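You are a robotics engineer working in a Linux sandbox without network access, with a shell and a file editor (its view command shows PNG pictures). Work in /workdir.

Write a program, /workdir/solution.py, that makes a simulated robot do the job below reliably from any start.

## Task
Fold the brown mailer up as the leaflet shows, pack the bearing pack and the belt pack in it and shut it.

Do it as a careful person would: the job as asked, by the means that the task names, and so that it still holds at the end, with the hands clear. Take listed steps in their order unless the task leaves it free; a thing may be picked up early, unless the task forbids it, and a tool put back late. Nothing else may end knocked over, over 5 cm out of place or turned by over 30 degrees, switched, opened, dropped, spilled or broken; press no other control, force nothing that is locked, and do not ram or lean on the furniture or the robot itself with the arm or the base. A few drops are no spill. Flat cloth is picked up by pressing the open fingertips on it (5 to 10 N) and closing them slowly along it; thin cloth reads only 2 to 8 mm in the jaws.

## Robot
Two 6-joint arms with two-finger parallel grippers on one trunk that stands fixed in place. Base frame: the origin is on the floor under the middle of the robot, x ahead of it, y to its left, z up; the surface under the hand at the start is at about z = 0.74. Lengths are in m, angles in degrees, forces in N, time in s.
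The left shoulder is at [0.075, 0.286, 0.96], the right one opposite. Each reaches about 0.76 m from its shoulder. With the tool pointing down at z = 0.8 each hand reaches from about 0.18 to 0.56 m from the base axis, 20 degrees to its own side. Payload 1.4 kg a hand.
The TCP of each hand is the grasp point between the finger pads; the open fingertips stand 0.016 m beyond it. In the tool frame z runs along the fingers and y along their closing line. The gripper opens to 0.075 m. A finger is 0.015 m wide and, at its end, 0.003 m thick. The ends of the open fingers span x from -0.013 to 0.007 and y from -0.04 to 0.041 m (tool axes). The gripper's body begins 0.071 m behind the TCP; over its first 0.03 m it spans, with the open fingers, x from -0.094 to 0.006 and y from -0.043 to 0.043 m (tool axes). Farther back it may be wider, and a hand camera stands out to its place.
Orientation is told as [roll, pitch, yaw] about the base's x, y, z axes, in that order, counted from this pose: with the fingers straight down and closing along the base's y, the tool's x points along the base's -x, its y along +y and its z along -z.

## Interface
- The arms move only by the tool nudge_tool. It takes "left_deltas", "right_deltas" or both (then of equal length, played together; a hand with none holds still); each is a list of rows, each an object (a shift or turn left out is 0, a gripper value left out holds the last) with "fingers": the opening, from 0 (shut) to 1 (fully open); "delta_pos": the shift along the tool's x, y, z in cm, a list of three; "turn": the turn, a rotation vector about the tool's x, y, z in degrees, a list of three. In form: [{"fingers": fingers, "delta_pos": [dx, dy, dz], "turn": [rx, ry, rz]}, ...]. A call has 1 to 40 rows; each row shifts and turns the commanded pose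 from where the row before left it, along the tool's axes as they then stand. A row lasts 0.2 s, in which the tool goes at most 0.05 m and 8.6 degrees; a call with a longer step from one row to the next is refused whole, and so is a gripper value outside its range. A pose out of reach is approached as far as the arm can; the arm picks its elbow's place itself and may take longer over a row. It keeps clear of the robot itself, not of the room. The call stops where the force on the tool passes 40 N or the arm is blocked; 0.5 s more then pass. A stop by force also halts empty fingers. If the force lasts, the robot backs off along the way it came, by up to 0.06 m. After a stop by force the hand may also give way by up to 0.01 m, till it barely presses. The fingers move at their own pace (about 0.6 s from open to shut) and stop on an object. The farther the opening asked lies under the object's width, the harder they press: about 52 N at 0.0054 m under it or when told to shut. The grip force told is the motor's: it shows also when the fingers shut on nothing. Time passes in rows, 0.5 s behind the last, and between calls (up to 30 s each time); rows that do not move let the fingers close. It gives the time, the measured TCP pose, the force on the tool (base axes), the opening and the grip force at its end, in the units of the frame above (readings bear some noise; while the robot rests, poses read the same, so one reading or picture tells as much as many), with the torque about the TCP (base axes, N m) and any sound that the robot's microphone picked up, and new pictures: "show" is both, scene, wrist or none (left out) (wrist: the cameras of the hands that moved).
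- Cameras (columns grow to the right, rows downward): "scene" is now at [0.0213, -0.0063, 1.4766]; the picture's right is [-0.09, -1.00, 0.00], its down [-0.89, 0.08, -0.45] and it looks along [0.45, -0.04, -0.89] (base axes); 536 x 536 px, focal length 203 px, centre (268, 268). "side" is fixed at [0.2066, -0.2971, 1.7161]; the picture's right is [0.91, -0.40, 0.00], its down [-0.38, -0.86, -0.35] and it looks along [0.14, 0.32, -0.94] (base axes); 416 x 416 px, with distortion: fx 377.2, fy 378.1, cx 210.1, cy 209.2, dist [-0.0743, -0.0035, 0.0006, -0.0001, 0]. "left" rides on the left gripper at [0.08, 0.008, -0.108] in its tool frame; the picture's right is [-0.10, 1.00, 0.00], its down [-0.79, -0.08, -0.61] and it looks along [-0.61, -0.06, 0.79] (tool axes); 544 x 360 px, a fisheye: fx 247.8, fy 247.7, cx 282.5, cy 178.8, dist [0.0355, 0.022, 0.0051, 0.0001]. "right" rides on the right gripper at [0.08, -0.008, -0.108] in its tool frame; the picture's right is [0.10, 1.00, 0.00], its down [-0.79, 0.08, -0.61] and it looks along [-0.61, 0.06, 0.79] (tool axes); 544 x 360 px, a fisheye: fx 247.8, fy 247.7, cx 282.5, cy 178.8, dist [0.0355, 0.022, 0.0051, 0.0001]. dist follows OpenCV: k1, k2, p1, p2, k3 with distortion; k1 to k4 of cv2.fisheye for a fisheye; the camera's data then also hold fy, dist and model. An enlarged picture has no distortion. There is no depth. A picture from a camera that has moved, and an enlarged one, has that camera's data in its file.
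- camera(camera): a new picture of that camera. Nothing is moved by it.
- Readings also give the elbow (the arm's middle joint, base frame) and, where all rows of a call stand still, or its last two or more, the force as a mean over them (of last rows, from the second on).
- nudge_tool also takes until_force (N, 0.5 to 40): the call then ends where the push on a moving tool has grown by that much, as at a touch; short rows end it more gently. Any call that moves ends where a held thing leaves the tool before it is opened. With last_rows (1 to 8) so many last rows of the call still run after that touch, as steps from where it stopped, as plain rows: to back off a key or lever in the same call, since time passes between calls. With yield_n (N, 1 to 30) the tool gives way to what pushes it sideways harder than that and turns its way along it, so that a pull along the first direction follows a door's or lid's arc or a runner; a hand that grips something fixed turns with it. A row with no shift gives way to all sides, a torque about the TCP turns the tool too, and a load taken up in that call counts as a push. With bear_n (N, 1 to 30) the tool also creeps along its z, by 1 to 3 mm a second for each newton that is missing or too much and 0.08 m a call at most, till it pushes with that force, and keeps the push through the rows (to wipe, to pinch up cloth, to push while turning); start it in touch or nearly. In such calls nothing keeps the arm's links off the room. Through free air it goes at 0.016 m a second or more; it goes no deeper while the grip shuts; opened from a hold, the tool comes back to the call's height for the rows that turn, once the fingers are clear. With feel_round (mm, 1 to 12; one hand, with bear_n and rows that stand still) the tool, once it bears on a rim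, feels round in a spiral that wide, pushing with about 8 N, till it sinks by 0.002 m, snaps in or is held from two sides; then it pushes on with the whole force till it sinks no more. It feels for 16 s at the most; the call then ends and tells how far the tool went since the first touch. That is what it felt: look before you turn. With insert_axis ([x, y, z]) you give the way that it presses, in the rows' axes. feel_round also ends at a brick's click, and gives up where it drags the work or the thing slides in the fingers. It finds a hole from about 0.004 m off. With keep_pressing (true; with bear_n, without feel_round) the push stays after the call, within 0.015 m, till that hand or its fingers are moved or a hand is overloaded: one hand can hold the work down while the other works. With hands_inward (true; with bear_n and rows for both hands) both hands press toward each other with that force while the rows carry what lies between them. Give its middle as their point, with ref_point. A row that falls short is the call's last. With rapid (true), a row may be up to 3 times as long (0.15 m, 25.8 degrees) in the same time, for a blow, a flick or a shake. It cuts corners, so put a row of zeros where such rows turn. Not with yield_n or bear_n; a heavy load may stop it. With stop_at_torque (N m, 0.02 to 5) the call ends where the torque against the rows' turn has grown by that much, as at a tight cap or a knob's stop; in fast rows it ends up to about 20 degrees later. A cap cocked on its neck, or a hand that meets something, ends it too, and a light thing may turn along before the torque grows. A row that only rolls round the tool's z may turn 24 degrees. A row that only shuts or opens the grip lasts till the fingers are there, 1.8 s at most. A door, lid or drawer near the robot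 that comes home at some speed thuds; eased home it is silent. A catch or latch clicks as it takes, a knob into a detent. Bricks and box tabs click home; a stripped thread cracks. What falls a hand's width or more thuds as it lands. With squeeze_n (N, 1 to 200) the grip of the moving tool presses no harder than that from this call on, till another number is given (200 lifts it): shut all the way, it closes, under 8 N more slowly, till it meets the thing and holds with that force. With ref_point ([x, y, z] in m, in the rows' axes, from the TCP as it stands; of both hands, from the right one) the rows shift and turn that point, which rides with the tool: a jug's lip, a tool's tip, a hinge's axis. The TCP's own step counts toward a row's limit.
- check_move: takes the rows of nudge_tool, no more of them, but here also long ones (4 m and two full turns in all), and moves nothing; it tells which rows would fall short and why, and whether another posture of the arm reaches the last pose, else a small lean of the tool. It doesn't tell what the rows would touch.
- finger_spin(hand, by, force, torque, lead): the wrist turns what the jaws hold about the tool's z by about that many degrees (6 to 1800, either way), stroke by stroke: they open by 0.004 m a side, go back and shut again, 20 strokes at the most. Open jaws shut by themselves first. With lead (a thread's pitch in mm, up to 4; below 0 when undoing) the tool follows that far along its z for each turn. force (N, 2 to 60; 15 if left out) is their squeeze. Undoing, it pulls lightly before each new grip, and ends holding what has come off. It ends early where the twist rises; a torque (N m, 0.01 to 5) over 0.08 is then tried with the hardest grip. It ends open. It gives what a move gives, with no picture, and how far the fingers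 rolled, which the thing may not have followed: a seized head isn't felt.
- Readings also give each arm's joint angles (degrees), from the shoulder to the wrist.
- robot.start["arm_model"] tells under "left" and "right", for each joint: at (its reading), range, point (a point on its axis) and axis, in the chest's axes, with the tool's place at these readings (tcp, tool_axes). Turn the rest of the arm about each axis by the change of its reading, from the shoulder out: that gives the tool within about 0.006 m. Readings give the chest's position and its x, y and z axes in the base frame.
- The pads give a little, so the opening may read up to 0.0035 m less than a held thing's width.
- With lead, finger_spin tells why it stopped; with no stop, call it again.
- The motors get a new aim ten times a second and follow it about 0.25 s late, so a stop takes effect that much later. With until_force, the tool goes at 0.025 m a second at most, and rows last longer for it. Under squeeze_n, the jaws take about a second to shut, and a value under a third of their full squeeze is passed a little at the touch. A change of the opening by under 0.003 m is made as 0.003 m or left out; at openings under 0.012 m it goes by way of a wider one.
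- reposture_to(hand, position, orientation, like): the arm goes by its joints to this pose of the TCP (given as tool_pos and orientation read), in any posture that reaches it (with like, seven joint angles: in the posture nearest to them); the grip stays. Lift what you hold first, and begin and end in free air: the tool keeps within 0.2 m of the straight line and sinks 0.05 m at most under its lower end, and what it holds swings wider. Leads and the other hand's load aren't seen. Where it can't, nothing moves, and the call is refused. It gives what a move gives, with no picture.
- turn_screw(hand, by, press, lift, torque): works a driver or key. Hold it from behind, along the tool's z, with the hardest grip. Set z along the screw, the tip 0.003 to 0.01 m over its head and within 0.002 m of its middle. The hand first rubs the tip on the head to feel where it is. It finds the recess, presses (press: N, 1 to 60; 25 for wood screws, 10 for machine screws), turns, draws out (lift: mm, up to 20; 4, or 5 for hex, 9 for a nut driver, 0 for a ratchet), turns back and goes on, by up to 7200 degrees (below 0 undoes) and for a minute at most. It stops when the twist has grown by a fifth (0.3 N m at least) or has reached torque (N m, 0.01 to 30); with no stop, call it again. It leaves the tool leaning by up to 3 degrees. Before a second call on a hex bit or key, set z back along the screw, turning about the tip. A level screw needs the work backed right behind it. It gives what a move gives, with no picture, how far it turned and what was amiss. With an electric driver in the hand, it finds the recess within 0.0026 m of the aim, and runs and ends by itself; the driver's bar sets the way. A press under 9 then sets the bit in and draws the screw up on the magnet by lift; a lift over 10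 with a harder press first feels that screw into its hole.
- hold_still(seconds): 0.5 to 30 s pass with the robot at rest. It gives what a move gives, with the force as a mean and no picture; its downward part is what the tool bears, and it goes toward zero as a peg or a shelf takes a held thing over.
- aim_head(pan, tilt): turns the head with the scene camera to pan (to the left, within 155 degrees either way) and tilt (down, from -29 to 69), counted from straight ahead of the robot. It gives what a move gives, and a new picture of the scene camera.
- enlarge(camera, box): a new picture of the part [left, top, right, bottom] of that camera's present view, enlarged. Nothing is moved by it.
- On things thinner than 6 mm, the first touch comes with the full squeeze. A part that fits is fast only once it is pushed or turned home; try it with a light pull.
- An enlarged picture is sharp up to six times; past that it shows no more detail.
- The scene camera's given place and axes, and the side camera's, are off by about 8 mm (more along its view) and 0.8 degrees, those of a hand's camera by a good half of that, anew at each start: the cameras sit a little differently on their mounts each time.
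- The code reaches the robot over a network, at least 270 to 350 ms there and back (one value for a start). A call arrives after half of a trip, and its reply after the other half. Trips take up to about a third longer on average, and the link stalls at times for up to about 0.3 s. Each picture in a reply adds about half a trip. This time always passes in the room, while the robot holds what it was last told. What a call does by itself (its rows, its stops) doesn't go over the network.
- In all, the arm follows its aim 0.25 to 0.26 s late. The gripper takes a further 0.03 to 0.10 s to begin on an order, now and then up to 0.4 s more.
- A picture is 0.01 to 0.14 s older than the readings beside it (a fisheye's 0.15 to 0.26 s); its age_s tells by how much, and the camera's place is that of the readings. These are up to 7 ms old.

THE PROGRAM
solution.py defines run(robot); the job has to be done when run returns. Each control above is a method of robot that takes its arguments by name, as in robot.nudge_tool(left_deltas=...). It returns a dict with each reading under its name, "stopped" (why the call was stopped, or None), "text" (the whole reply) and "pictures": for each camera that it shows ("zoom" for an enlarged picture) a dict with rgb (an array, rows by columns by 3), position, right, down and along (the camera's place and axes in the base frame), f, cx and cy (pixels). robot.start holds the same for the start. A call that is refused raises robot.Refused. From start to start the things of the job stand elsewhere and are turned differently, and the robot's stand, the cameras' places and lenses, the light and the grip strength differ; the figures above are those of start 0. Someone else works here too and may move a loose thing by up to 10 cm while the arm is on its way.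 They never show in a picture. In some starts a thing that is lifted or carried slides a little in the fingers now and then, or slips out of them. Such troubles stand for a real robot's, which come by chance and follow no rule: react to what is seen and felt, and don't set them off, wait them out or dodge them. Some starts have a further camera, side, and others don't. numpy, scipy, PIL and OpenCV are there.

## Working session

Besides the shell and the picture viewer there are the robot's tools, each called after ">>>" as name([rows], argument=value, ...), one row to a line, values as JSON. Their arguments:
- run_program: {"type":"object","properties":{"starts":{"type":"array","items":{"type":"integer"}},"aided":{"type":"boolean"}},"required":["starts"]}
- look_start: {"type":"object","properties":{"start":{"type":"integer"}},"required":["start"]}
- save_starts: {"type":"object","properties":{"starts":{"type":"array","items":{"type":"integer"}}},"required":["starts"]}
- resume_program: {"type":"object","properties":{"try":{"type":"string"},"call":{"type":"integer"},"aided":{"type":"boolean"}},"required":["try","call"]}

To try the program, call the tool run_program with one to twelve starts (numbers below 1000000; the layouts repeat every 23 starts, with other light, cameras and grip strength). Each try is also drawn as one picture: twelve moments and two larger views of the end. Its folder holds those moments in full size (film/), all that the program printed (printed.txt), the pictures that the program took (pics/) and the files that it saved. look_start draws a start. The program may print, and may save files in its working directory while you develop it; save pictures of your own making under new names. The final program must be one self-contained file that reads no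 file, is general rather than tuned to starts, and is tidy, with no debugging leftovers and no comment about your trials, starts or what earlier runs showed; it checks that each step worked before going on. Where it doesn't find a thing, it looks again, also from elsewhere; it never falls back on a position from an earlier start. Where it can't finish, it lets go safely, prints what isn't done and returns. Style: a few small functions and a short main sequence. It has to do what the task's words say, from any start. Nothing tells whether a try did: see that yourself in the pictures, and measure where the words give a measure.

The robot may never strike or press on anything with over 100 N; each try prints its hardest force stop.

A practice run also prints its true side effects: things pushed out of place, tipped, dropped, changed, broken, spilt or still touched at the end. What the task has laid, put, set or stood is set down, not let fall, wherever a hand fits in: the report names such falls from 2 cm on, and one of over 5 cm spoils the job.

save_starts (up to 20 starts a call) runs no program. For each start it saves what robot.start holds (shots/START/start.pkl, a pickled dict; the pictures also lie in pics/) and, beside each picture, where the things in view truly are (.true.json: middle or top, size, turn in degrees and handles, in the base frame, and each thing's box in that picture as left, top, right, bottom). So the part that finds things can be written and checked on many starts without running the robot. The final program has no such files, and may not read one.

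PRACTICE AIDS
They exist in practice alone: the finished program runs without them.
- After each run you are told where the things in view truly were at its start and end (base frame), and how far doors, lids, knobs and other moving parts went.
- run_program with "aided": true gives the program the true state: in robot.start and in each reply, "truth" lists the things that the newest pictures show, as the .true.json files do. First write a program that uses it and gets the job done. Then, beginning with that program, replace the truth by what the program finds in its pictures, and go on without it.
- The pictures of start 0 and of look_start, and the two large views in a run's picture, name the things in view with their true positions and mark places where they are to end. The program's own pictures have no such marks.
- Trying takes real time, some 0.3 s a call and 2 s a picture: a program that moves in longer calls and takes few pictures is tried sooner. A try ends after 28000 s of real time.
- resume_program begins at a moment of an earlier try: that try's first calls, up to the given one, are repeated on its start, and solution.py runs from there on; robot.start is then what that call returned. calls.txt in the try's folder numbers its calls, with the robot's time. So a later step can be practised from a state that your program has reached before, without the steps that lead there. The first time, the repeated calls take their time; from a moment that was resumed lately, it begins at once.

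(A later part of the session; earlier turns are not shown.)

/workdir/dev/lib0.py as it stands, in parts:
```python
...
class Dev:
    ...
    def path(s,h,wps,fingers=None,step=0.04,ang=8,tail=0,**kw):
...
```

```bash
cd /workdir; cat src/30_vision.py src/40_cell.py
```

```text
# ---------------------------------------------------------------- pictures

class View:
    """A picture with its camera.  `red` and `blue` are log colour ratios, counted from the table's green."""

    def __init__(self, picture, arm=None):
        self.lens = {key: picture.get(key) for key in ('f', 'fy', 'cx', 'cy', 'dist', 'model')}
        self.told = 1000 * vec(*picture['position']), np.c_[picture['right'], picture['down'], picture['along']]
        self.arm, self.joints, self.hand = arm, arm and arm.joints, arm and arm.as_read
        self.eye, self.axes = self.told
        logs = np.log(cv2.GaussianBlur(picture['rgb'].astype('float32'), (0, 0), 0.7) + 4)
        self.light, red, blue = logs[..., 1], logs[..., 0] - logs[..., 1], logs[..., 2] - logs[..., 1]
        green = (self.light > 3.7) & (red < 0.08) & (red > -0.3) & (blue < -0.08) & (blue > -0.5)
        table = (np.median(red[green]), np.median(blue[green])) if green.sum() > 500 else (-0.1, -0.3)
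        self.red, self.blue = red - table[0], blue - table[1]

    def correct(self, errors):
        """Sets the camera's true place, from its arm's errors or from its own shift and turn."""
        eye, axes = self.told
        if self.arm:
            (told_tip, told_tool), (tip, true_tool) = self.hand, self.arm.pose(self.joints, errors)
            eye = tip + true_tool @ ((eye - told_tip) @ told_tool + errors[4])
            self.eye, self.axes = eye, true_tool @ spin(errors[5]) @ told_tool.T @ axes
        else:
            self.eye, self.axes = eye + errors[0], spin(errors[1]) @ axes
        return self

    def project(self, points):
        x, y, z = np.moveaxis((points - self.eye) @ self.axes, -1, 0)
        lens = self.lens
        if lens['model'] == 'fisheye':
            radius = np.hypot(x, y) + 1e-9
            angle = np.arctan2(radius, z)
            scale = angle * np.polyval([*lens['dist'][::-1], 1], angle ** 2) / radius
        else:
            scale = 1 / np.maximum(z, 1)
        return np.stack([lens['cx'] + lens['f'] * x * scale, lens['cy'] + (lens['fy'] or lens['f']) * y * scale], -1)

    def sample(self, pixels, *channels):
        where = [pixels[..., 1] - 0.5, pixels[..., 0] - 0.5]
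        return [map_coordinates(getattr(self, name), where, order=1, cval=np.nan) for name in channels or ('red', 'blue', 'light')]


def is_table(red, blue, light):
    return (abs(red) < 0.1) & (abs(blue) < 0.12) & (light > 3.3)


def is_card(red, blue, light):
    return (red > 0.29) & (red < 0.62) & (blue < -0.06) & (blue > -0.42) & (light > 3.2)


CELL = 3
GRID = np.stack(np.meshgrid(np.arange(-100, 900, CELL), np.arange(-900, 800, CELL), indexing='ij'), -1)


def from_above(view, height):
    """The view's colours on a level grid."""
    return view.sample(view.project(np.dstack([GRID, np.full(GRID.shape[:2], height)])))


def search_blank(view, table):
    """The place and heading at which the flat blank fits the picture best, and the share of it that does."""
    colours = from_above(view, table + CARD)
    evidence = is_card(*colours).astype('float32') - is_table(*colours)
    half, best = 80, (0, None)
    for heading in range(0, 360, 4):
        box = Box((0, 0, 0), heading)
        shape = np.zeros((2 * half + 1, 2 * half + 1), 'float32')
        for panel in PANELS.values():
            corners = (panel.outline - MIDDLE[:2]) @ box.axes[:2, :2].T / CELL + half
            cv2.fillPoly(shape, [np.round(corners[:, ::-1]).astype('int32')], 1)
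        scores = cv2.filter2D(evidence, -1, 2 * shape - cv2.dilate(shape, np.ones((11, 11))), borderType=cv2.BORDER_CONSTANT)
        cell = np.unravel_index(scores.argmax(), scores.shape)
        if scores[cell] / shape.sum() > best[0]:
            best = scores[cell] / shape.sum(), Box(vec(*GRID[cell], table) - box.point(MIDDLE), heading)
    return best


Match = namedtuple('Match', 'index face normal pixel')


def edge_points(box, match):
    points, _, faces = box.edges()
    return points[match.index] + faces[match.index] * match.face[:, None]


def match_outline(view, box, reach):
    """Pairs points of the box's silhouette with the card-to-table steps within `reach` pixels of them."""
    points, outward, faces = box.edges()
    pixels = view.project(points)
    along = unit(view.project(points + np.cross(outward, faces)) - pixels)
    normal = along[:, ::-1] * (1, -1)
    normal *= np.sign(((view.project(points + outward) - pixels) * normal).sum(1, keepdims=True))
    face = CARD / 2 * np.sign(((view.project(points + faces) - pixels) * normal).sum(1))
    points = points + faces * face[:, None]
    index = np.flatnonzero(np.isinf(box.first_hit(view.eye, points + 3 * outward)) & np.isinf(box.first_hit(view.eye, points + 7 * outward)))
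    pixels, normal, offsets = view.project(points[index]), normal[index], np.arange(-reach - 3, reach + 3.1, 0.5)
    colours = view.sample(pixels[:, None] + normal[:, None] * offsets[:, None])
    red = np.nan_to_num(colours[0])
    step = np.where(is_card(*colours)[:, :-12] & is_table(*colours)[:, 12:], red[:, 4:-8] - red[:, 8:-4], 0)
    near = abs(offsets[6:-6] - offsets[6:-6][(step - 0.002 * abs(offsets[6:-6])).argmax(1), None]) < 2.1
    weight = np.maximum(step * near, 0) ** 2
    found = weight.max(1) > 0.08 ** 2
    offset = (weight @ offsets[6:-6])[found] / weight.sum(1)[found] + 0.35
    return Match(index[found], face[index][found], normal[found], pixels[found] + normal[found] * offset[:, None])


def misfit(view, points, match):
    return ((view.project(points) - match.pixel) * match.normal).sum(1)


def sight_blank(view, box):
    """Finds the flat blank's outline in a view whose camera is known only roughly: its points and their pixels."""
    probe, nudge = copy.copy(view), np.zeros(6)

    def residuals(nudge):
        probe.eye, probe.axes = view.eye + nudge[:3], spin(nudge[3:]) @ view.axes
        return np.r_[misfit(probe, points, match), nudge / (15, 15, 15, 4, 4, 4)]

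    for reach in (40, 25, 12, 6, 3, 3):
        match = match_outline(probe, box, reach)
        points = edge_points(box, match)
        nudge = least_squares(residuals, nudge, loss='cauchy', f_scale=max(0.7, reach / 5)).x
        errors = residuals(nudge)[:-6]
    good = abs(errors) < 1.5
    if good.sum() < 70 or good.mean() < 0.8:
        return None
    keep = np.flatnonzero(good)[::max(1, good.sum() // 90)]
    return box.local(points[keep]), Match(*(part[keep] for part in match))


ARM_DOUBT = vec([1, 1.5, 1.5], [2.5, 2.5, 2.5], [5, 5, 5], [1, 1, 1], [4, 4, 4], [0.5, 0.5, 0.5])
HEAD_DOUBT = vec([10, 10, 15], [0.9, 0.9, 0.9])


def adjust(sightings, arms, head_errors, table):
    """Fits the arms' and cameras' errors, the table's height and the blank's places to all sightings.
    Each sighting is (box, view, points of the blank, match).  Returns the head's errors and the last box."""
    boxes = list({id(box): box for box, *_ in sightings}.values())
    doubts = np.vstack([HEAD_DOUBT, ARM_DOUBT, ARM_DOUBT, [[60, 60, 20]] * len(boxes)])

    def unpack(values):
        rows = values[1:].reshape(-1, 3) * doubts
        placed = {id(box): Box((*box.origin[:2] + shift[:2], table + 5 * values[0]), box.heading + shift[2])
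                  for box, shift in zip(boxes, rows[14:])}
        return {None: rows[:2], arms[RIGHT]: rows[2:8], arms[LEFT]: rows[8:14]}, placed

    def residuals(values):
        errors, placed = unpack(values)
        return np.concatenate([values] + [
            (0.3 if view.arm else 0.6) * misfit(view.correct(errors[view.arm]), placed[id(box)].point(points), match)
            for box, view, points, match in sightings])

    known = np.vstack([head_errors, arms[RIGHT].errors, arms[LEFT].errors, np.zeros((len(boxes), 3))])
    errors, placed = unpack(least_squares(residuals, np.r_[0, (known / doubts).ravel()], max_nfev=8).x)
    for arm in arms.values():
        arm.errors = errors[arm]
    return errors[None], placed[id(boxes[-1])]


# ---------------------------------------------------------------- the robot

OPEN, SHUT = 75, 0


class Cell:
    """The robot, and what is known of the table and the mailer."""

    def __init__(self, robot):
        self.robot, self.reading = robot, robot.start
        self.arms = {side: Arm(side) for side in SIDES}
        self.head, self.head_errors = View(robot.start['pictures']['scene']), np.zeros((2, 3))
        self.box = self.table = None
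        self.sightings, self.packs = [], {}
        self.note(robot.start)

    def note(self, reading):
        self.reading = reading
        for arm in self.arms.values():
            arm.read(reading)

    def play(self, steps, settle=1):
        """Runs the steps of one or both arms."""
        count = max(map(len, steps.values())) + settle
        plans = {side: self.arms[side].rows(part + part[-1:] * (count - len(part))) for side, part in steps.items()}
        for first in range(0, count, 40):
            reply = self.robot.nudge_tool(**{self.arms[side].name + '_deltas': [row for row, _ in plan[first:first + 40]]
                                             for side, plan in plans.items()})
            for side, plan in plans.items():
                arm = self.arms[side]
                arm.command, arm.aim, arm.going, arm.turning_point = plan[:first + 40][-1][1]
            self.note(reply)
            if reply['stopped'] or re.search('short', reply['text']):
                self.withdraw()
                raise Failed(f'a move was cut short: {reply["stopped"] or "out of reach"}')

    def check_reach(self, side, ways):
        if min(self.arms[side].margin(way) for way in ways) < 2:
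            raise Failed(f'the {self.arms[side].name} hand cannot reach its work')

    def move(self, side, *ways, pace=25):
        """Moves a hand along straight lines."""
        self.check_reach(side, ways)
        self.play({side: self.arms[side].steps(ways, pace)})

    def fly(self, goals):
        """Moves hands through free air, each by its ways in turn."""
        steps, starts = {}, {}
        for side, ways in goals.items():
            self.check_reach(side, ways)
            arm, steps[side] = copy.copy(self.arms[side]), []
            for way in ways:
                steps[side] += arm.glide(way)
                arm.aim = way
            starts[side] = arm.solve(steps[side][-3:][0]) if len(steps[side]) > 2 else arm.joints
        self.play(steps, settle=2)
        for side, start in starts.items():
            self.arms[side].learn_lag(self.arms[side].joints - start)

    def parking(self, side):
        return Way(vec(225, -300 * side, 930), POINTING_DOWN)

    def park(self, *sides):
        self.fly({side: [self.parking(side)] for side in sides})

    def repose(self, side):
        """Sends a hand to its parking pose by its joints, which also makes its command known."""
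        arm, way = self.arms[side], self.parking(side)
        like = list(arm.solve(way))
        self.note(self.robot.reposture_to(hand=arm.name, position=list((way.tip + TIP * Z) / 1000), orientation=[0, 0, 0],
                                          like=like[:2] + [0] + like[2:]))
        arm.command, arm.aim = (way.tip + TIP * Z, way.tool), Way(*arm.pose())
        arm.going, arm.turning_point = np.zeros(6), arm.joints

    def withdraw(self):
        """Draws both hands back along their fingers and parks them, wherever they were stopped."""
        for side, arm in self.arms.items():
            if arm.pose()[0][2] < 900:
                self.note(self.robot.nudge_tool(**{arm.name + '_deltas': [{'delta_pos': [0, 0, -2.5]}] * 5}))
            self.repose(side)

    def look(self, point, radius):
        """An enlarged picture from the head, of a ball round the point."""
        self.head.correct(self.head_errors)
        centre, half = self.head.project(point), radius * self.head.lens['f'] / ((point - self.head.eye) @ self.head.axes[:, 2])
        corners = np.clip(np.r_[centre - half, centre + half], 0, 2 * self.head.lens['cx'])
        return View(self.robot.enlarge(camera='scene', box=[int(c) for c in corners])['pictures']['zoom']).correct(self.head_errors)

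    def look_from_hand(self, side):
        arm = self.arms[side]
        return View(self.robot.camera(camera=arm.name)['pictures'][arm.name], arm).correct(arm.errors)


def placed(frame, side, way):
    """A way given in a box's frame for the right hand, in the base frame; mirrored if it is for the left."""
    mirror = frame.axes * (side, 1, 1)
    return Way(frame.origin + mirror @ way.tip, mirror @ way.tool * (1, side, 1), mirror @ way.force, way.grip)


class Hand:
    """A hand at work.  Its ways are written as for the right hand, in the mailer's frame or another."""

    def __init__(self, cell, side, frame=None):
        self.cell, self.side, self.arm, self.frame = cell, side, cell.arms[side], frame

    def placed(self, ways):
        return [placed(self.frame or self.cell.box, self.side, way) for way in ways]

    def fly(self, *ways):
        self.cell.fly({self.side: self.placed(ways)})

    def move(self, *ways, pace=25):
        self.cell.move(self.side, *self.placed(ways), pace=pace)

    def miss(self):
        """How far the fingertips are from where they were sent."""
        return (self.arm.pose()[0] - self.arm.aim.tip) @ (self.frame or self.cell.box).axes * (self.side, 1, 1)

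    def press(self, point, axes, force, grip):
        """Comes down on a point and presses on it."""
        self.fly(Way(point + 40 * Z, axes, grip=grip))
        self.move(Way(point + 10 * Z, axes), Way(point, axes), Way(point, axes), Way(point, axes, -force * Z), pace=12)

    def back_off(self, distance=70):
        aim = self.arm.aim
        self.cell.move(self.side, Way(aim.tip, aim.tool), Way(aim.tip - distance * aim.tool[:, 2], aim.tool))

    def leave(self, distance=70):
        self.back_off(distance)
        self.cell.park(self.side)
```

```bash
cd /workdir; cat src/45_table.py src/50_setup.py src/60_fold.py
```

```text
# ---------------------------------------------------------------- the table, and dragging the mailer about on it
# Places on the table are complex numbers here.

def flat(points):
    return points[..., 0] + 1j * points[..., 1]


def raised(place, height):
    return vec(place.real, place.imag, height)


class Table:
    """The table's front edge and right end, and the room on it."""

    def __init__(self, views, box):
        green = np.any([is_table(*from_above(view, box.origin[2])) for view in views], 0).astype('uint8')
        _, labels, stats, _ = cv2.connectedComponentsWithStats(cv2.morphologyEx(green, cv2.MORPH_OPEN, np.ones((5, 5))))
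        top = labels == 1 + stats[1:, cv2.CC_STAT_AREA].argmax()
        hull = flat(cv2.convexHull(GRID[top].astype('float32'))[:, 0].astype(float))
        sides = np.roll(hull, -1) - hull
        inward = 1j * sides / abs(sides)
        front = (abs(sides) * ((hull / inward).real > 0)).argmax()
        self.inward, self.edge = inward[front], (hull[front] / inward[front]).real - CELL / 2
        self.end = np.percentile((flat(GRID[top]) / self.inward).imag, 0.3)
        under_card = np.isfinite(box.first_hit(box.origin + 1e5 * Z, np.c_[GRID.reshape(-1, 2), np.zeros(top.size)]))
        self.free = top | (self.depth(flat(GRID)) < 8) | (cv2.dilate(under_card.reshape(top.shape).astype('uint8'), np.ones((7, 7))) > 0)
        self.clear(0, 0)

    def depth(self, places):
        """How far behind the front edge."""
        return (places / self.inward).real - self.edge

    def from_end(self, places):
        """How far to the left of the right end, where a wall stands."""
        return (places / self.inward).imag - self.end

    def clear(self, place, radius):
        self.free |= abs(flat(GRID) - place) < radius
        self.distances = CELL * cv2.distanceTransform(self.free.astype('uint8'), cv2.DIST_L2, 5)

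    def room(self, places):
        """How far it is to the nearest thing that is not to be moved."""
        index = [np.clip(((part - first) / CELL + 0.5).astype(int), 0, size - 1)
                 for part, first, size in zip((places.real, places.imag), GRID[0, 0], GRID.shape)]
        return np.minimum(self.distances[tuple(index)], self.from_end(places))


GYRATION, DRAG_FORCE, CARD_FRICTION = 150, 6, 0.35
DRAG_SPOTS = np.array([complex(x, y) for x in range(-180, 181, 30) for y in range(-30, 31, 30) if abs(x) != 90] +
                      [complex(x, y) for x in range(-60, 61, 30) for y in (-85, 80, 125, 155, 185)])


def footprint(box):
    """Points of the mailer's outline seen from above, from its centre of mass."""
    hull = cv2.convexHull(box.local(box.edges()[0])[:, :2].astype('float32'))[:, 0]
    return flat(border(cv2.approxPolyDP(hull, 3, True)[:, 0].astype(float), 22)[0] - MIDDLE)


def centre_and_turn(box):
    return flat(box.point(MIDDLE)), flat(box.axes[:, 0])


def room_for(cell, places):
    return np.min([cell.table.room(places)] + [abs(places - flat(pack.origin)) - 40 for pack in cell.packs.values()], 0)


def way_to_go(centre, turn, goal):
    """About how far the mailer has yet to be dragged; turning it also shifts it."""
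    goal_centre, goal_turn = centre_and_turn(goal)
    shift, swing = abs(centre - goal_centre), 125 * abs(np.angle(turn / goal_turn))
    return np.maximum(shift, swing) + 0.3 * (shift + swing)


def plan_stroke(cell, goal):
    """The best stroke of one fingertip, behind which the card trails: the hand, the tip's path and the mailer after it."""
    table, box = cell.table, cell.box
    centre, turn = centre_and_turn(box)
    spots = DRAG_SPOTS[(DRAG_SPOTS.imag < 40) | (box.folds.get('back', 0) < 5)]
    lever = (spots - flat(MIDDLE))[:, None, None]
    pull, length = np.exp(1j * np.radians(np.arange(0, 360, 15)))[:, None], np.r_[0:40:5, 40:320:10]
    rate = (pull * lever.conj()).imag / (abs(lever) ** 2 + GYRATION ** 2) + 1e-9
    turns = turn * np.exp(1j * rate * length)
    centres = centre + (pull - 1j * rate * lever) * (turns - turn) / (1j * rate)
    tips = centres + turns * lever
    rooms = np.min([room_for(cell, centres + turns * point) for point in footprint(box)], 0)
    safe = ((rooms >= min(14, rooms[0, 0, 0] - 3)) & (table.depth(centres) > min(60, table.depth(centre) - 3))
            & (table.depth(tips) > 12) & (table.from_end(tips) > 90) & (tips.real > 205))
    costs = []
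    for side in SIDES:
        reach = tips - flat(cell.arms[side].shoulder)
        fine = safe & (abs(reach) > 220) & (abs(reach) < 620) & (table.room(tips + 60 * reach / abs(reach)) > 25)
        costs.append(np.where(np.cumprod(fine, -1), way_to_go(centres, turns, goal) + 0.03 * length + 0.01 * abs(reach), np.inf))
    hand, spot, way, end = np.unravel_index(np.argmin(costs), np.shape(costs))
    if end == 0:
        raise Failed('there is no room to move the mailer')
    after = box.changed((0, 0, np.degrees(np.angle(turns[spot, way, end] / turn))))
    after.origin += raised(centres[spot, way, end] - flat(after.point(MIDDLE)), 0)
    return SIDES[hand], tips[spot, way, :end + 1], after


def reaching(arm, point, force=NO_FORCE):
    """A way to a point with the sail away from the shoulder, leaning back as far as the distance needs."""
    reach = (point - arm.shoulder)[:2]
    return Way(point, spin((bearing(*reach) - 90) * Z) @ tool(0, np.interp(np.linalg.norm(reach), (430, 630), (0, 38))), force, SHUT)


def drag(cell, side, path):
    """Presses a fingertip on the card and draws it along the path."""
    arm = cell.arms[side]
    points = [raised(place, cell.box.origin[2] + CARD) for place in path]
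    cell.fly({side: [reaching(arm, points[0] + 45 * Z)]})
    cell.move(side, *[reaching(arm, points[0] + height * Z, -force * Z) for height, force in ((10, 0), (0, 0), (0, 0), (0, DRAG_FORCE))], pace=12)
    offset = (arm.pose()[0] - points[0]) * (1, 1, 0)
    cell.move(side, *[reaching(arm, b + offset, DRAG_FORCE * (CARD_FRICTION * unit(b - a) - Z)) for a, b in zip(points, points[1:])],
              reaching(arm, points[-1] + offset, DRAG_FORCE * (CARD_FRICTION * unit(points[-1] - points[-2]) - Z)),
              reaching(arm, points[-1] + offset), reaching(arm, points[-1] + offset + 45 * Z), pace=15)
    cell.park(side)


def place_mailer(cell, goal, tolerance):
    for _ in range(16):
        if way_to_go(*centre_and_turn(cell.box), goal) < tolerance:
            return
        side, path, after = plan_stroke(cell, goal)
        drag(cell, side, path)
        cell.box = after
        track(cell)
    raise Failed('the mailer could not be brought to its place')


# ---------------------------------------------------------------- getting ready

def find_blank(cell):
    """Finds the flat blank from the head, turning the head to other directions if need be."""
    for pan in (None, -10, -50, 30):
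        if pan is not None:
            cell.head = View(cell.robot.aim_head(pan=pan, tilt=62)['pictures']['scene'])
        share, box = search_blank(View(cell.robot.camera(camera='scene')['pictures']['scene']), 740)
        if share > 0.5:
            view = cell.look(box.point(MIDDLE), 270)
            sighting = sight_blank(view, box)
            if sighting:
                cell.sightings.append((box, view, *sighting))
                return recalibrate(cell)
    raise Failed('the flat mailer was not found')


def recalibrate(cell):
    last = cell.sightings[-1][0]
    cell.head_errors, cell.box = adjust(cell.sightings, cell.arms, cell.head_errors, 740)
    cell.sightings = [(cell.box if box is last else box, *rest) for box, *rest in cell.sightings]
    for arm in cell.arms.values():
        arm.aim = Way(*arm.pose())


LOOKOUTS = [((50, -50, 140), tool(0, 0, 0)), ((110, -20, 120), tool(10, 0, 35)), ((70, 10, 110), tool(90, 35, 0)),
            ((50, -70, 120), tool(55, 0, -15)), ((30, -70, 130), tool(-5, 30, 0))]


def calibrate(cell, side, lookouts):
    """Looks at the blank from the hand in several postures and fits the arm's errors.  Returns the views."""
    arm, views = cell.arms[side], []
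    toward = (cell.box.point(MIDDLE) - arm.shoulder) * (1, 1, 0)
    spot = arm.shoulder + unit(toward) * np.clip(np.linalg.norm(toward) - 30, 360, 450)
    frame = Box((*spot[:2], cell.box.origin[2]), bearing(*toward[:2]) - 40 * side)
    for point, axes in lookouts:
        Hand(cell, side, frame).fly(Way(vec(*point), axes, grip=OPEN))
        views.append(cell.look_from_hand(side))
        sighting = sight_blank(views[-1], cell.box)
        if sighting:
            cell.sightings.append((cell.box, views[-1], *sighting))
            if sum(view.arm is arm for _, view, *_ in cell.sightings) == 1:
                recalibrate(cell)
    cell.park(side)
    recalibrate(cell)
    return views


# ---------------------------------------------------------------- folding

HOLD = 15


def swung(hinge, outward, radius, angle, offset=0):
    """A point of a panel that lay along `outward` from its hinge and has risen by the angle, `offset` off its inner face."""
    return hinge + radius * (cos(angle) * outward + sin(angle) * Z) + offset * (cos(angle) * Z - sin(angle) * outward)


def with_pad(point, axes, outward, force=NO_FORCE):
    """The way that puts the pad of the open hand's outer finger at a point."""
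    return Way(point - OPEN / 2 * axes[:, 1] * np.sign(axes[:, 1] @ outward), axes, force, OPEN)


def catch_edge(hand, edge, outward, axes, force):
    """Sets a finger on the table beside the card's edge and presses its pad against that edge."""
    beside = edge + 8 * outward
    hand.press(with_pad(beside, axes, outward).tip, axes, 3, OPEN)
    hand.move(*[with_pad(edge, axes, outward, -force * outward - down * Z) for down in (3, 3, 2.3, 1.6, 1)])


def lift_back_wall(cell):
    hand, holder, hinge = Hand(cell, RIGHT), Hand(cell, LEFT), vec(73, 57, 4)
    holder.press(vec(40, 0, 5), tool(90, 30), HOLD, OPEN)
    catch_edge(hand, hinge + 178 * Y, X, tool(0, 41, 12), 4)
    hand.move(*[with_pad(swung(hinge - under * X, Y, 178, angle), tool(0, back, out), X, -push * X + lift * Z)
                for angle, back, out, under, push, lift in (
                    (1, 41, 12, 0, 4, 0), (3, 41, 14, 0, 4, 0.5), (6, 41, 18, 0, 4, 0.7), (10, 40, 25, 0, 4, 0.7), (14, 36, 35, 0, 3.5, 0.7),
                    (16, 32, 48, 6, 2, 0.7), (18, 30, 55, 18, 0.6, 0.7))])
    cell.look_from_hand(RIGHT)
    hand.move(*[with_pad(swung(hinge - 18 * X, Y, 178, angle), spin((angle - 18) / 2 * X) @ tool(0, 30, 55), X) for angle in range(26, 75, 8)])
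    cell.look_from_hand(RIGHT)
    hand.move(with_pad(swung(hinge - 18 * X, Y, 178, 45), spin(14 * X) @ tool(0, 30, 55), X),
              with_pad(swung(hinge - 18 * X, Y, 178, 22), tool(0, 30, 55), X))
    hand.leave()
    holder.leave()


def raise_back_wall(cell, start, over):
    hand, holder, hinge = Hand(cell, RIGHT), Hand(cell, LEFT), vec(55, 52.5, 1.5)
    holder.press(vec(165, 0, 5), tool(90, 40), HOLD, 50)

    def behind(angle, out=0):
        radius, gap = np.interp(angle, (125, 150), (172, 125)), np.interp(angle, (30, 110), (20, 7))
        return Way(swung(hinge + out * X, Y, radius, angle, -gap), tool(0, np.interp(angle, (20, 70, 130), (30, 15, 5)), 45), grip=SHUT)

    hand.fly(behind(start, 110))
    hand.move(*[behind(angle) for angle in np.linspace(start, over, 18)])
    shot(cell)
    hand.move(*[behind(angle) for angle in np.linspace(over, 70, 9)], behind(70, 110))
    cell.park(RIGHT)
    holder.leave()
```

```bash
cd /workdir; for f in dev/common.py dev/hook.py dev/mk.py dev/l.sh dev/sheet.py dev/x.py /tmp/ld.py /tmp/reach.py; do echo "#### $f"; cat $f; done; ls start0/pics shots | head -60
```

```text
#### dev/common.py
def track(cell, names=()):
    view = cell.look(cell.box.point((0, 30, 20)), 260)
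    box = cell.box
    for reach in (25, 12, 6, 3, 3):
        match = match_outline(view, box, reach)
        def moved(v): return box.changed(v[:3], {n: box.folds.get(n, 0) + d for n, d in zip(names, v[3:])})
        v = least_squares(lambda v: np.r_[misfit(view, edge_points(moved(v), match), match), v / 20], np.zeros(3 + len(names)), loss='cauchy', f_scale=max(0.7, reach / 5)).x
        box = moved(v)
    e = misfit(view, edge_points(box, match), match)
    cell.box = box
    log('  seen', box.origin, f'{box.heading:.1f}', {nm(k): round(v) for k, v in box.folds.items()}, len(e), f'{np.median(abs(e)):.2f}')

def J(cell, s):
    a = cell.arms[s]; p, ax = a.command
    log('     q-aim', a.joints - a.solve(a.aim), 'told-q', a.inverse(p + TIP * ax[:, 2], ax) - a.joints, 'lag', a.going * a.lag(a.joints))
#### dev/hook.py
# ================================================================ dev harness
import pickle, base64, time
np.set_printoptions(precision=1, suppress=True, linewidth=220)
LOG = open('log.txt', 'w')
def log(*a): print(*a, file=LOG, flush=True)
SHORT = {'front wall': 'front', 'back wall': 'back', 'tuck flap': 'tuck', 'lid': 'lid'}
for _s, _n in ((1, 'right'), (-1, 'left')):
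    SHORT.update({f'{_n} {a}': (b, _s) for a, b in (('front ear', 'front ear'), ('back ear', 'back ear'), ('lid wing', 'wing'), ('outer wall', 'outer'), ('wall top', 'rim'), ('inner wall', 'inner'))})
def nm(k): return k if isinstance(k, str) else k[0].replace(' ear', 'E') + 'RL'[k[1] < 0]
class Spy:
    def __init__(s, robot, n=0): s.r = robot; s.start = robot.start; s.Refused = robot.Refused; s.n = n; s.folds = {}; s.things = {}; s.cell = None; s.t = 0; s.pics = []
    def __getattr__(s, k):
        def call(**kw):
            r = getattr(s.r, k)(**kw); s.n += 1; s.t = r.get('t', s.t)
            ex = [l for l in r['text'].split('\n') if re.search('sound|short|heard|click|thud|slip|left the', l)]
            if ex or r['stopped']: log('  !!', s.n, r['stopped'], ex)
            t = r.get('truth')
            if t and r.get('pictures'):
                now = {}
                for e in (t['things'] if isinstance(t, dict) else t):
                    n = e['name'].replace('brown mailer ', ''); s.things[n] = e
                    if n in SHORT: now[SHORT[n]] = e['now']
                s.folds.update(now); m = s.things.get('brown mailer')
                if m: log(f'  [{s.n}] TRUE', m['centre'], m['yaw'] + 90, 'tilt', m['tilt'], ' '.join(f'{nm(k)}={v:.0f}' for k, v in now.items() if abs(v) > 2))
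                s.pics.append((s.n, dict(s.folds), now, copy.deepcopy({k: v for k, v in s.things.items() if k not in SHORT})))
            return r
        return call
_play = Cell.play
def play(self, steps, **kw):
    _play(self, steps, **kw)
    if VERBOSE:
        for side in steps:
            a = self.arms[side]; b = self.box or Box((0, 0, 740), 90); t = a.pose()[0]
            log(f'{self.robot.n} {self.robot.t:.0f}s {a.name[0]} aim', b.local(a.aim.tip).round(0), 'err', (t - a.aim.tip) @ b.axes, 'F', (vec(*self.reading[a.name + '_force']) @ b.axes).round(0), f'o {a.opening:.1f}')
Cell.play = play
VERBOSE = True
def plain(o):
    if isinstance(o, Way): return ('Way', tuple(o))
    if isinstance(o, Box): return ('Box', o.origin, o.heading, o.folds)
    return ('raw', o)
def unplain(o): return Way(*o[1]) if o[0] == 'Way' else Box(*o[1:]) if o[0] == 'Box' else o[1]
def save(cell, name):
    st = dict(n=cell.robot.n, arms={s: {k: plain(v) for k, v in a.__dict__.items()} for s, a in cell.arms.items()}, head=(cell.head.lens, cell.head.told),
              cell={k: plain(v) for k, v in cell.__dict__.items() if k not in ('robot', 'reading', 'arms', 'head', 'sightings', 'table')},
              table=cell.table and cell.table.__dict__, folds=cell.robot.folds)
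    pickle.dump(st, open(f'ck_{name}.pkl', 'wb')); pickle.dump(cell.robot.pics, open('truths.pkl', 'wb')); log(f'== checkpoint {name} call {cell.robot.n} t {cell.robot.t:.0f}')
def begin(robot):
    if STATE is None: return Cell(Spy(robot))
    import zlib
    st = pickle.loads(zlib.decompress(base64.b64decode(STATE))); cell = Cell.__new__(Cell); cell.robot = Spy(robot, st['n']); cell.robot.folds = st['folds']; cell.reading = robot.start; cell.sightings = []
    cell.arms = {s: Arm(s) for s in SIDES}
    for s in SIDES: cell.arms[s].__dict__.update({k: unplain(v) for k, v in st['arms'][s].items()})
    for a in cell.arms.values():
        if 'lag' in a.__dict__: a.going = np.sign(a.__dict__.pop('lag')); a.turning_point = a.joints; del a.lags
    cell.__dict__.update({k: unplain(v) for k, v in st['cell'].items()})
    cell.head = View.__new__(View); cell.head.lens, cell.head.told = st['head']; cell.head.arm = None
    cell.table = None
    if st['table']: cell.table = Table.__new__(Table); cell.table.__dict__.update(st['table'])
    return cell
def shot(cell, at=(0, 20, 40), r=230): return cell.look(cell.box.point(at), r)
#### dev/mk.py
"""python3 dev/mk.py experiment.py [RUN checkpoint] -> solution.py (dev build)"""
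import sys,glob,base64,zlib,pickle
src=''.join(open(f).read() for f in sorted(glob.glob('/workdir/src/*.py')))
state='None'
if len(sys.argv)>2:
    run=glob.glob(f'/workdir/runs/{sys.argv[2]}*')[-1]; raw=open(f'{run}/ck_{sys.argv[3]}.pkl','rb').read()
    state=repr(base64.b64encode(zlib.compress(raw)).decode()); print('resume',run.split('/')[-1],'call',pickle.loads(raw)['n'])
out=src+open('/workdir/dev/hook.py').read()+f'\nSTATE = {state}\n'+open('/workdir/dev/common.py').read()+open(sys.argv[1]).read()
compile(out,'solution.py','exec'); open('/workdir/solution.py','w').write(out)
if len(sys.argv)>2:
    import os,types,traceback; os.chdir('/tmp'); g={}; exec(compile(out,'solution.py','exec'),g)
    worst=[99,None]; said=[]
    def play(self,steps,**kw):
        for s,st in steps.items():
            a=self.arms[s]
            for w in st:
                m=a.margin(w)
                if m<worst[0]: worst[:]=m,(a.name,self.box.local(w.tip).round())
            a.aim=st[-1]; a.joints=a.solve(a.aim)
            g_=[w.grip for w in st if w.grip is not None]
            if g_: a.opening=g_[-1]
    def check(self,side,ways):
        for w in ways:
            m=self.arms[side].margin(w)
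            if m<2 and not said.append(1) and len(said)<5: print('UNREACHABLE',self.arms[side].name,self.box.local(w.tip).round(),self.arms[side].solve(w).round(), 'line',[f.lineno for f in traceback.extract_stack() if f.filename=='solution.py'])
    C=g['Cell']; C.play=play; C.check_reach=check; C.look=C.look_from_hand=lambda *a,**k:None; g['track']=g['save']=g['J']=lambda *a,**k:None; g['Arm'].learn_lag=lambda *a:None
    try: g['run'](types.SimpleNamespace(start={},Refused=Exception))
    except Exception: print('DRY:',traceback.format_exc()[-500:])
    print('dry run: worst margin',worst)
#### dev/l.sh
#!/bin/bash
# log of the newest run, and a sheet of its zoom pictures
d=$(ls -d /workdir/runs/* | tail -1); cat $d/log.txt | cut -c1-230; python3 /workdir/dev/sheet.py - "${1:-zoom}" "${2:-:}" "${3:-3}" "${4:-480}"
#### dev/sheet.py
import sys,glob,os,numpy as np
from PIL import Image,ImageDraw
run=sorted(glob.glob('/workdir/runs/*'))[-1] if sys.argv[1]=='-' else glob.glob(f'/workdir/runs/{sys.argv[1]}*')[0]
pat=sys.argv[2] if len(sys.argv)>2 else ''
fs=sorted(f for f in glob.glob(run+'/pics/*.png') if any(p in os.path.basename(f) for p in pat.split(',')) and not os.path.basename(f).startswith('000'))
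if len(sys.argv)>3: fs=eval('fs['+sys.argv[3]+']')
cols=int(sys.argv[4]) if len(sys.argv)>4 else 3
w=int(sys.argv[5]) if len(sys.argv)>5 else 480
ims=[Image.open(f).convert('RGB') for f in fs]
ims=[i.resize((w,int(i.height*w/i.width)),Image.LANCZOS) for i in ims]
hs=[max(i.height for i in ims[k:k+cols]) for k in range(0,len(ims),cols)]
W=Image.new('RGB',(cols*w,sum(hs)))
for k,(f,i) in enumerate(zip(fs,ims)):
    a=np.array(i)/255.; i=Image.fromarray((np.clip(a*1.25,0,1)**0.75*255).astype('uint8'))
    ImageDraw.Draw(i).text((3,3),os.path.basename(f),fill=(255,255,0)); W.paste(i,((k%cols)*w,sum(hs[:k//cols])))
W.save('/tmp/a.png'); print(run,len(fs))
#### dev/x.py
def run(robot):
    cell = begin(robot)
    lift_back_wall(cell)
    cell.box = cell.box.changed(folds={'back': 33}); track(cell, ['back'])
    save(cell, 'lifted')
    raise_back_wall(cell, cell.box.folds['back'] - 6, 158)
    cell.box = cell.box.changed(folds={'back': 85}); track(cell, ['back'])
    save(cell, 'back')
#### /tmp/ld.py
import os,pickle,time,glob,json,sys; os.chdir('/tmp')
for f in sorted(glob.glob('/workdir/src/*.py')): exec(compile(open(f).read(),f,'exec'))
np.set_printoptions(precision=1,suppress=True,linewidth=200)
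def loadviews(f):
    out=[]
    for lens,eye,axes,r,b,l in pickle.load(open(f,'rb')):
        v=View.__new__(View); v.lens,v.eye,v.axes=lens,eye,axes; v.red,v.blue,v.light=(x.astype('float32') for x in (r,b,l)); out.append(v)
    return out
#### /tmp/reach.py
exec(open('/tmp/ld.py').read())
arms={s:Arm(s) for s in SIDES}
def m(side,p,t,xs=(315,360,410),y=0,h=0):
    return [int(arms[side].margin(placed(Box((x,y,740),h),side,vec(*p),t))) for x in xs]
shots:
0
1
10
11
12
13
14
15
16
17
18
19
2
20
21
22
3
4
5
6
7
8
9

start0/pics:
000_left.json
000_left.png
000_right.json
000_right.png
000_scene.json
000_scene.png
000_side.json
000_side.png
```

View /workdir/start0/pics/000_scene.png

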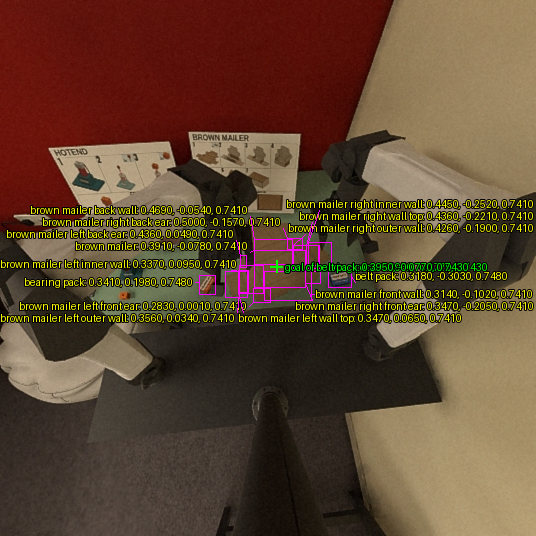

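```bash
cd /workdir; cat dev/e1.py; cat runs/017_start21/log.txt | cut -c1-200 | head -50; python3 -c "
import json
t=json.load(open('/workdir/shots/21/pics/000_scene.true.json')) if __import__('os').path.exists('/workdir/shots/21/pics/000_scene.true.json') else None
print(str(t)[:1500])"; ls shots/21 shots/21/pics
```

```text
def run(robot):
    d=Dev(robot); d.box()
    L=d.F([0,0,-1],[-1,-0.3,0])
    d.go('left',d.P(-20,0,60),L,fingers=0.8)
    d.settle('left',d.P(-20,0,20))
    d.touch('left')
    d.by('left',[0,0,-12])
    # right: closed fingers, flat side to the edge
    R=d.F([-0.35,0,-1],[0,-1,0])
    d.go('right',d.P(235,0,80),R,fingers=0)
    d.settle('right',d.P(235,0,15))
    d.touch('right')
    d.shot(d.P(150,0,0),50)
    d.by('right',[0,0,-2])
    for i in range(7):
        d.by('right',[-5,0,0])
    d.shot(d.P(150,0,0),50)
    for i in range(6):
        d.by('right',[-1,0,4])
        d.look('right')
    d.shot(d.P(150,0,0),50)
  [3] TRUE [0.459, 0.015, 0.741] -9.0 tilt 0 
  [4] TRUE [0.459, 0.015, 0.741] -9.0 tilt 0 
[462.6  17.1 740.8] 351.6996760899217
5 8s r aim [117. -71. 140.] err [-4.8 -1.8 -2.7] F [ 6. -6. -2.] o 74.9
  [6] TRUE [0.459, 0.015, 0.741] -9.0 tilt 0 
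7 11s r aim [173. -32. 120.] err [ 3.8 -1.1 -3.7] F [-0.  7. -2.] o 74.9
  [8] TRUE [0.459, 0.015, 0.741] -9.0 tilt 0 
9 15s r aim [132.  -4. 110.] err [ 2.   0.7 -2.7] F [-3.  7. -0.] o 74.9
  [10] TRUE [0.459, 0.015, 0.741] -9.0 tilt 0 
11 18s r aim [116. -85. 120.] err [ 0.6 -0.6 -0.5] F [ 8. -4. -1.] o 74.9
  [12] TRUE [0.459, 0.015, 0.741] -9.0 tilt 0 
13 22s r aim [ 96. -87. 130.] err [ 0.6  1.  -0.2] F [-5.  6.  1.] o 74.9
  [14] TRUE [0.459, 0.015, 0.741] -9.0 tilt 0 
15 26s r aim [ 347. -182.  189.] err [-2.7 -0.4  2.1] F [-2.  3.  3.] o 74.9
6 [459.2  19.2 740.4] 351.5490453120992 [-3.5  2.9 -8.  -0.9 -0.8 -0.1] [-0.   0.7 -0.4 -0.4 -1.9 -3.   0.9 -0.8  0.5  0.3 -0.4 -0.  -2.6  2.  -0.6  0.2  0.1 -0.2]
16 29s l aim [-67. -88. 140.] err [-1.  -1.8 -4.5] F [-4. -7. -2.] o 74.9
  [17] TRUE [0.459, 0.015, 0.741] -9.0 tilt 0 
18 33s l aim [-133.  -73.  120.] err [-1.7 -2.4 -2.1] F [-1.  9. -0.] o 74.9
  [19] TRUE [0.459, 0.015, 0.741] -9.0 tilt 0 
20 37s l aim [-103.  -33.  110.] err [-2.5 -3.2 -2.7] F [-1.  9.  0.] o 74.9
  [21] TRUE [0.459, 0.015, 0.741] -9.0 tilt 0 
22 40s l aim [ -62. -105.  120.] err [ 0.6  0.1 -1.9] F [-7. -7. -1.] o 74.9
  [23] TRUE [0.459, 0.015, 0.741] -9.0 tilt 0 
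24 44s l aim [ -43. -100.  130.] err [-0.6 -1.5  0.9] F [4. 7. 0.] o 74.9
  [25] TRUE [0.459, 0.015, 0.741] -9.0 tilt 0 
26 48s l aim [-244. -270.  190.] err [ 3.1 -0.4  1.8] F [2. 5. 1.] o 74.9
11 [456.4  20.  739.9] 351.69731858674345 [-6.2  2.8 -8.3 -0.9 -0.8  0. ] [-0.6  1.   0.4  1.6 -0.6 -0.1  2.4  0.2  0.7 -0.4 -0.7  0.6 -3.3 -1.8  2.4  0.2 -0.3  0.1]
[0.35, 0.54, 0.44, 0.54, 0.41, 0.35, 0.38, 0.4, 0.32, 0.32, 0.4]
  [27] TRUE [0.459, 0.015, 0.741] -9.0 tilt 0 
== checkpoint cal call 27 t 48
{'time_s': 0.0, 'things': [{'name': 'brown mailer', 'centre': [0.459, 0.015, 0.741], 'size': [0.176, 0.105, 0.003], 'yaw': -99.0, 'tilt': 0, 'foot_top_z': [0.74, 0.743], 'box': [229, 263, 279, 292]}, {'name': 'bearing pack', 'centre': [0.484, 0.314, 0.748], 'size': [0.064, 0.038, 0.017], 'yaw': -34.0, 'tilt': 0, 'foot_top_z': [0.74, 0.757], 'box': [164, 265, 181, 284]}, {'name': 'brown mailer inside', 'top': [0.463, 0.014, 0.743], 'size': [0.132, 0.078], 'yaw': -99.0}, {'name': 'belt pack', 'centre': [0.551, -0.329, 0.748], 'size': [0.07, 0.048, 0.017], 'yaw': 99.0, 'tilt': 0, 'foot_top_z': [0.74, 0.757], 'box': [335, 246, 351, 259]}, {'name': 'brown mailer left front ear', 'centre': [0.398, 0.134, 0.741], 'handles': [[0.404, 0.151, 0.741]], 'moves': 'turns', 'axis': [0.99, -0.16, 0.0], 'pivot': [0.392, 0.112, 0.741], 'now': -0.0, 'shut_open': [90.0, 0.0], 'box': [214, 287, 229, 301]}, {'name': 'brown mailer front wall', 'centre': [0.379, 0.028, 0.741], 'moves': 'turns', 'axis': [0.16, 0.99, 0.0], 'pivot': [0.408, 0.023, 0.741], 'now': 0.0, 'shut_open': [90.0, 0.0], 'box': [226, 287, 276, 307]}, {'name': 'brown mailer right front ear', 'centre': [0.363, -0.079, 0.741], 'handles': [[0.364, -0.097, 0.741]], 'moves': 'turns', 'axis': [-0.99, 0.16, 0.0], 'pivot': [0.365, -0.056, 0.741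], 'now': -0.0, 'shut_open': [90.0, 0.0], 'box': [275, 293, 289, 307]}, {'name': 'brown mailer left outer wall', 'centre': [0.478, 0.131, 0.741], 'moves': 'turns', 'axis': [0.99, -0.16, 0.0], 'pivot'
shots/21:
pics
start.pkl

shots/21/pics:
000_left.json
000_left.png
000_left.true.json
000_right.json
000_right.png
000_right.true.json
000_scene.json
000_scene.png
000_scene.true.json
000_side.json
000_side.png
000_side.true.json
```

```bash
cd /workdir; ls runs/017_start21/pics runs/017_start7/pics | grep png | tr '\n' ' '; python3 - <<'E'
from PIL import Image
import glob
fs=[f for f in sorted(glob.glob('/workdir/runs/017_start7/pics/*.png')) if '000_' not in f]
print(len(fs))
E
python3 dev/sheet.py 017_start7 zoom,right,left "[0,2,3,7,9,10]" 3 440 2>&1 || python3 dev/sheet.py 017_start7 zoom,right,left "0:12:2" 3 440
```

```text
000_left.png 000_right.png 000_scene.png 000_side.png 003_scene.png 004_zoom.png 006_right.png 009_right.png 011_right.png 014_right.png 016_right.png 020_left.png 023_left.png 025_left.png 028_left.png 030_left.png 033_scene.png 000_left.png 000_right.png 000_scene.png 000_side.png 003_scene.png 004_scene.png 005_scene.png 006_scene.png 007_scene.png 008_zoom.png 010_right.png 013_right.png 015_right.png 018_right.png 020_right.png 024_left.png 027_left.png 029_left.png 032_left.png 034_left.png 037_scene.png 17
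Traceback (most recent call last):
  File "/workdir/dev/sheet.py", line 6, in <module>
    if len(sys.argv)>3: fs=eval('fs['+sys.argv[3]+']')
                           ~~~~^^^^^^^^^^^^^^^^^^^^^^^
  File "<string>", line 1, in <module>
TypeError: list indices must be integers or slices, not list
/workdir/runs/017_start7 6
```

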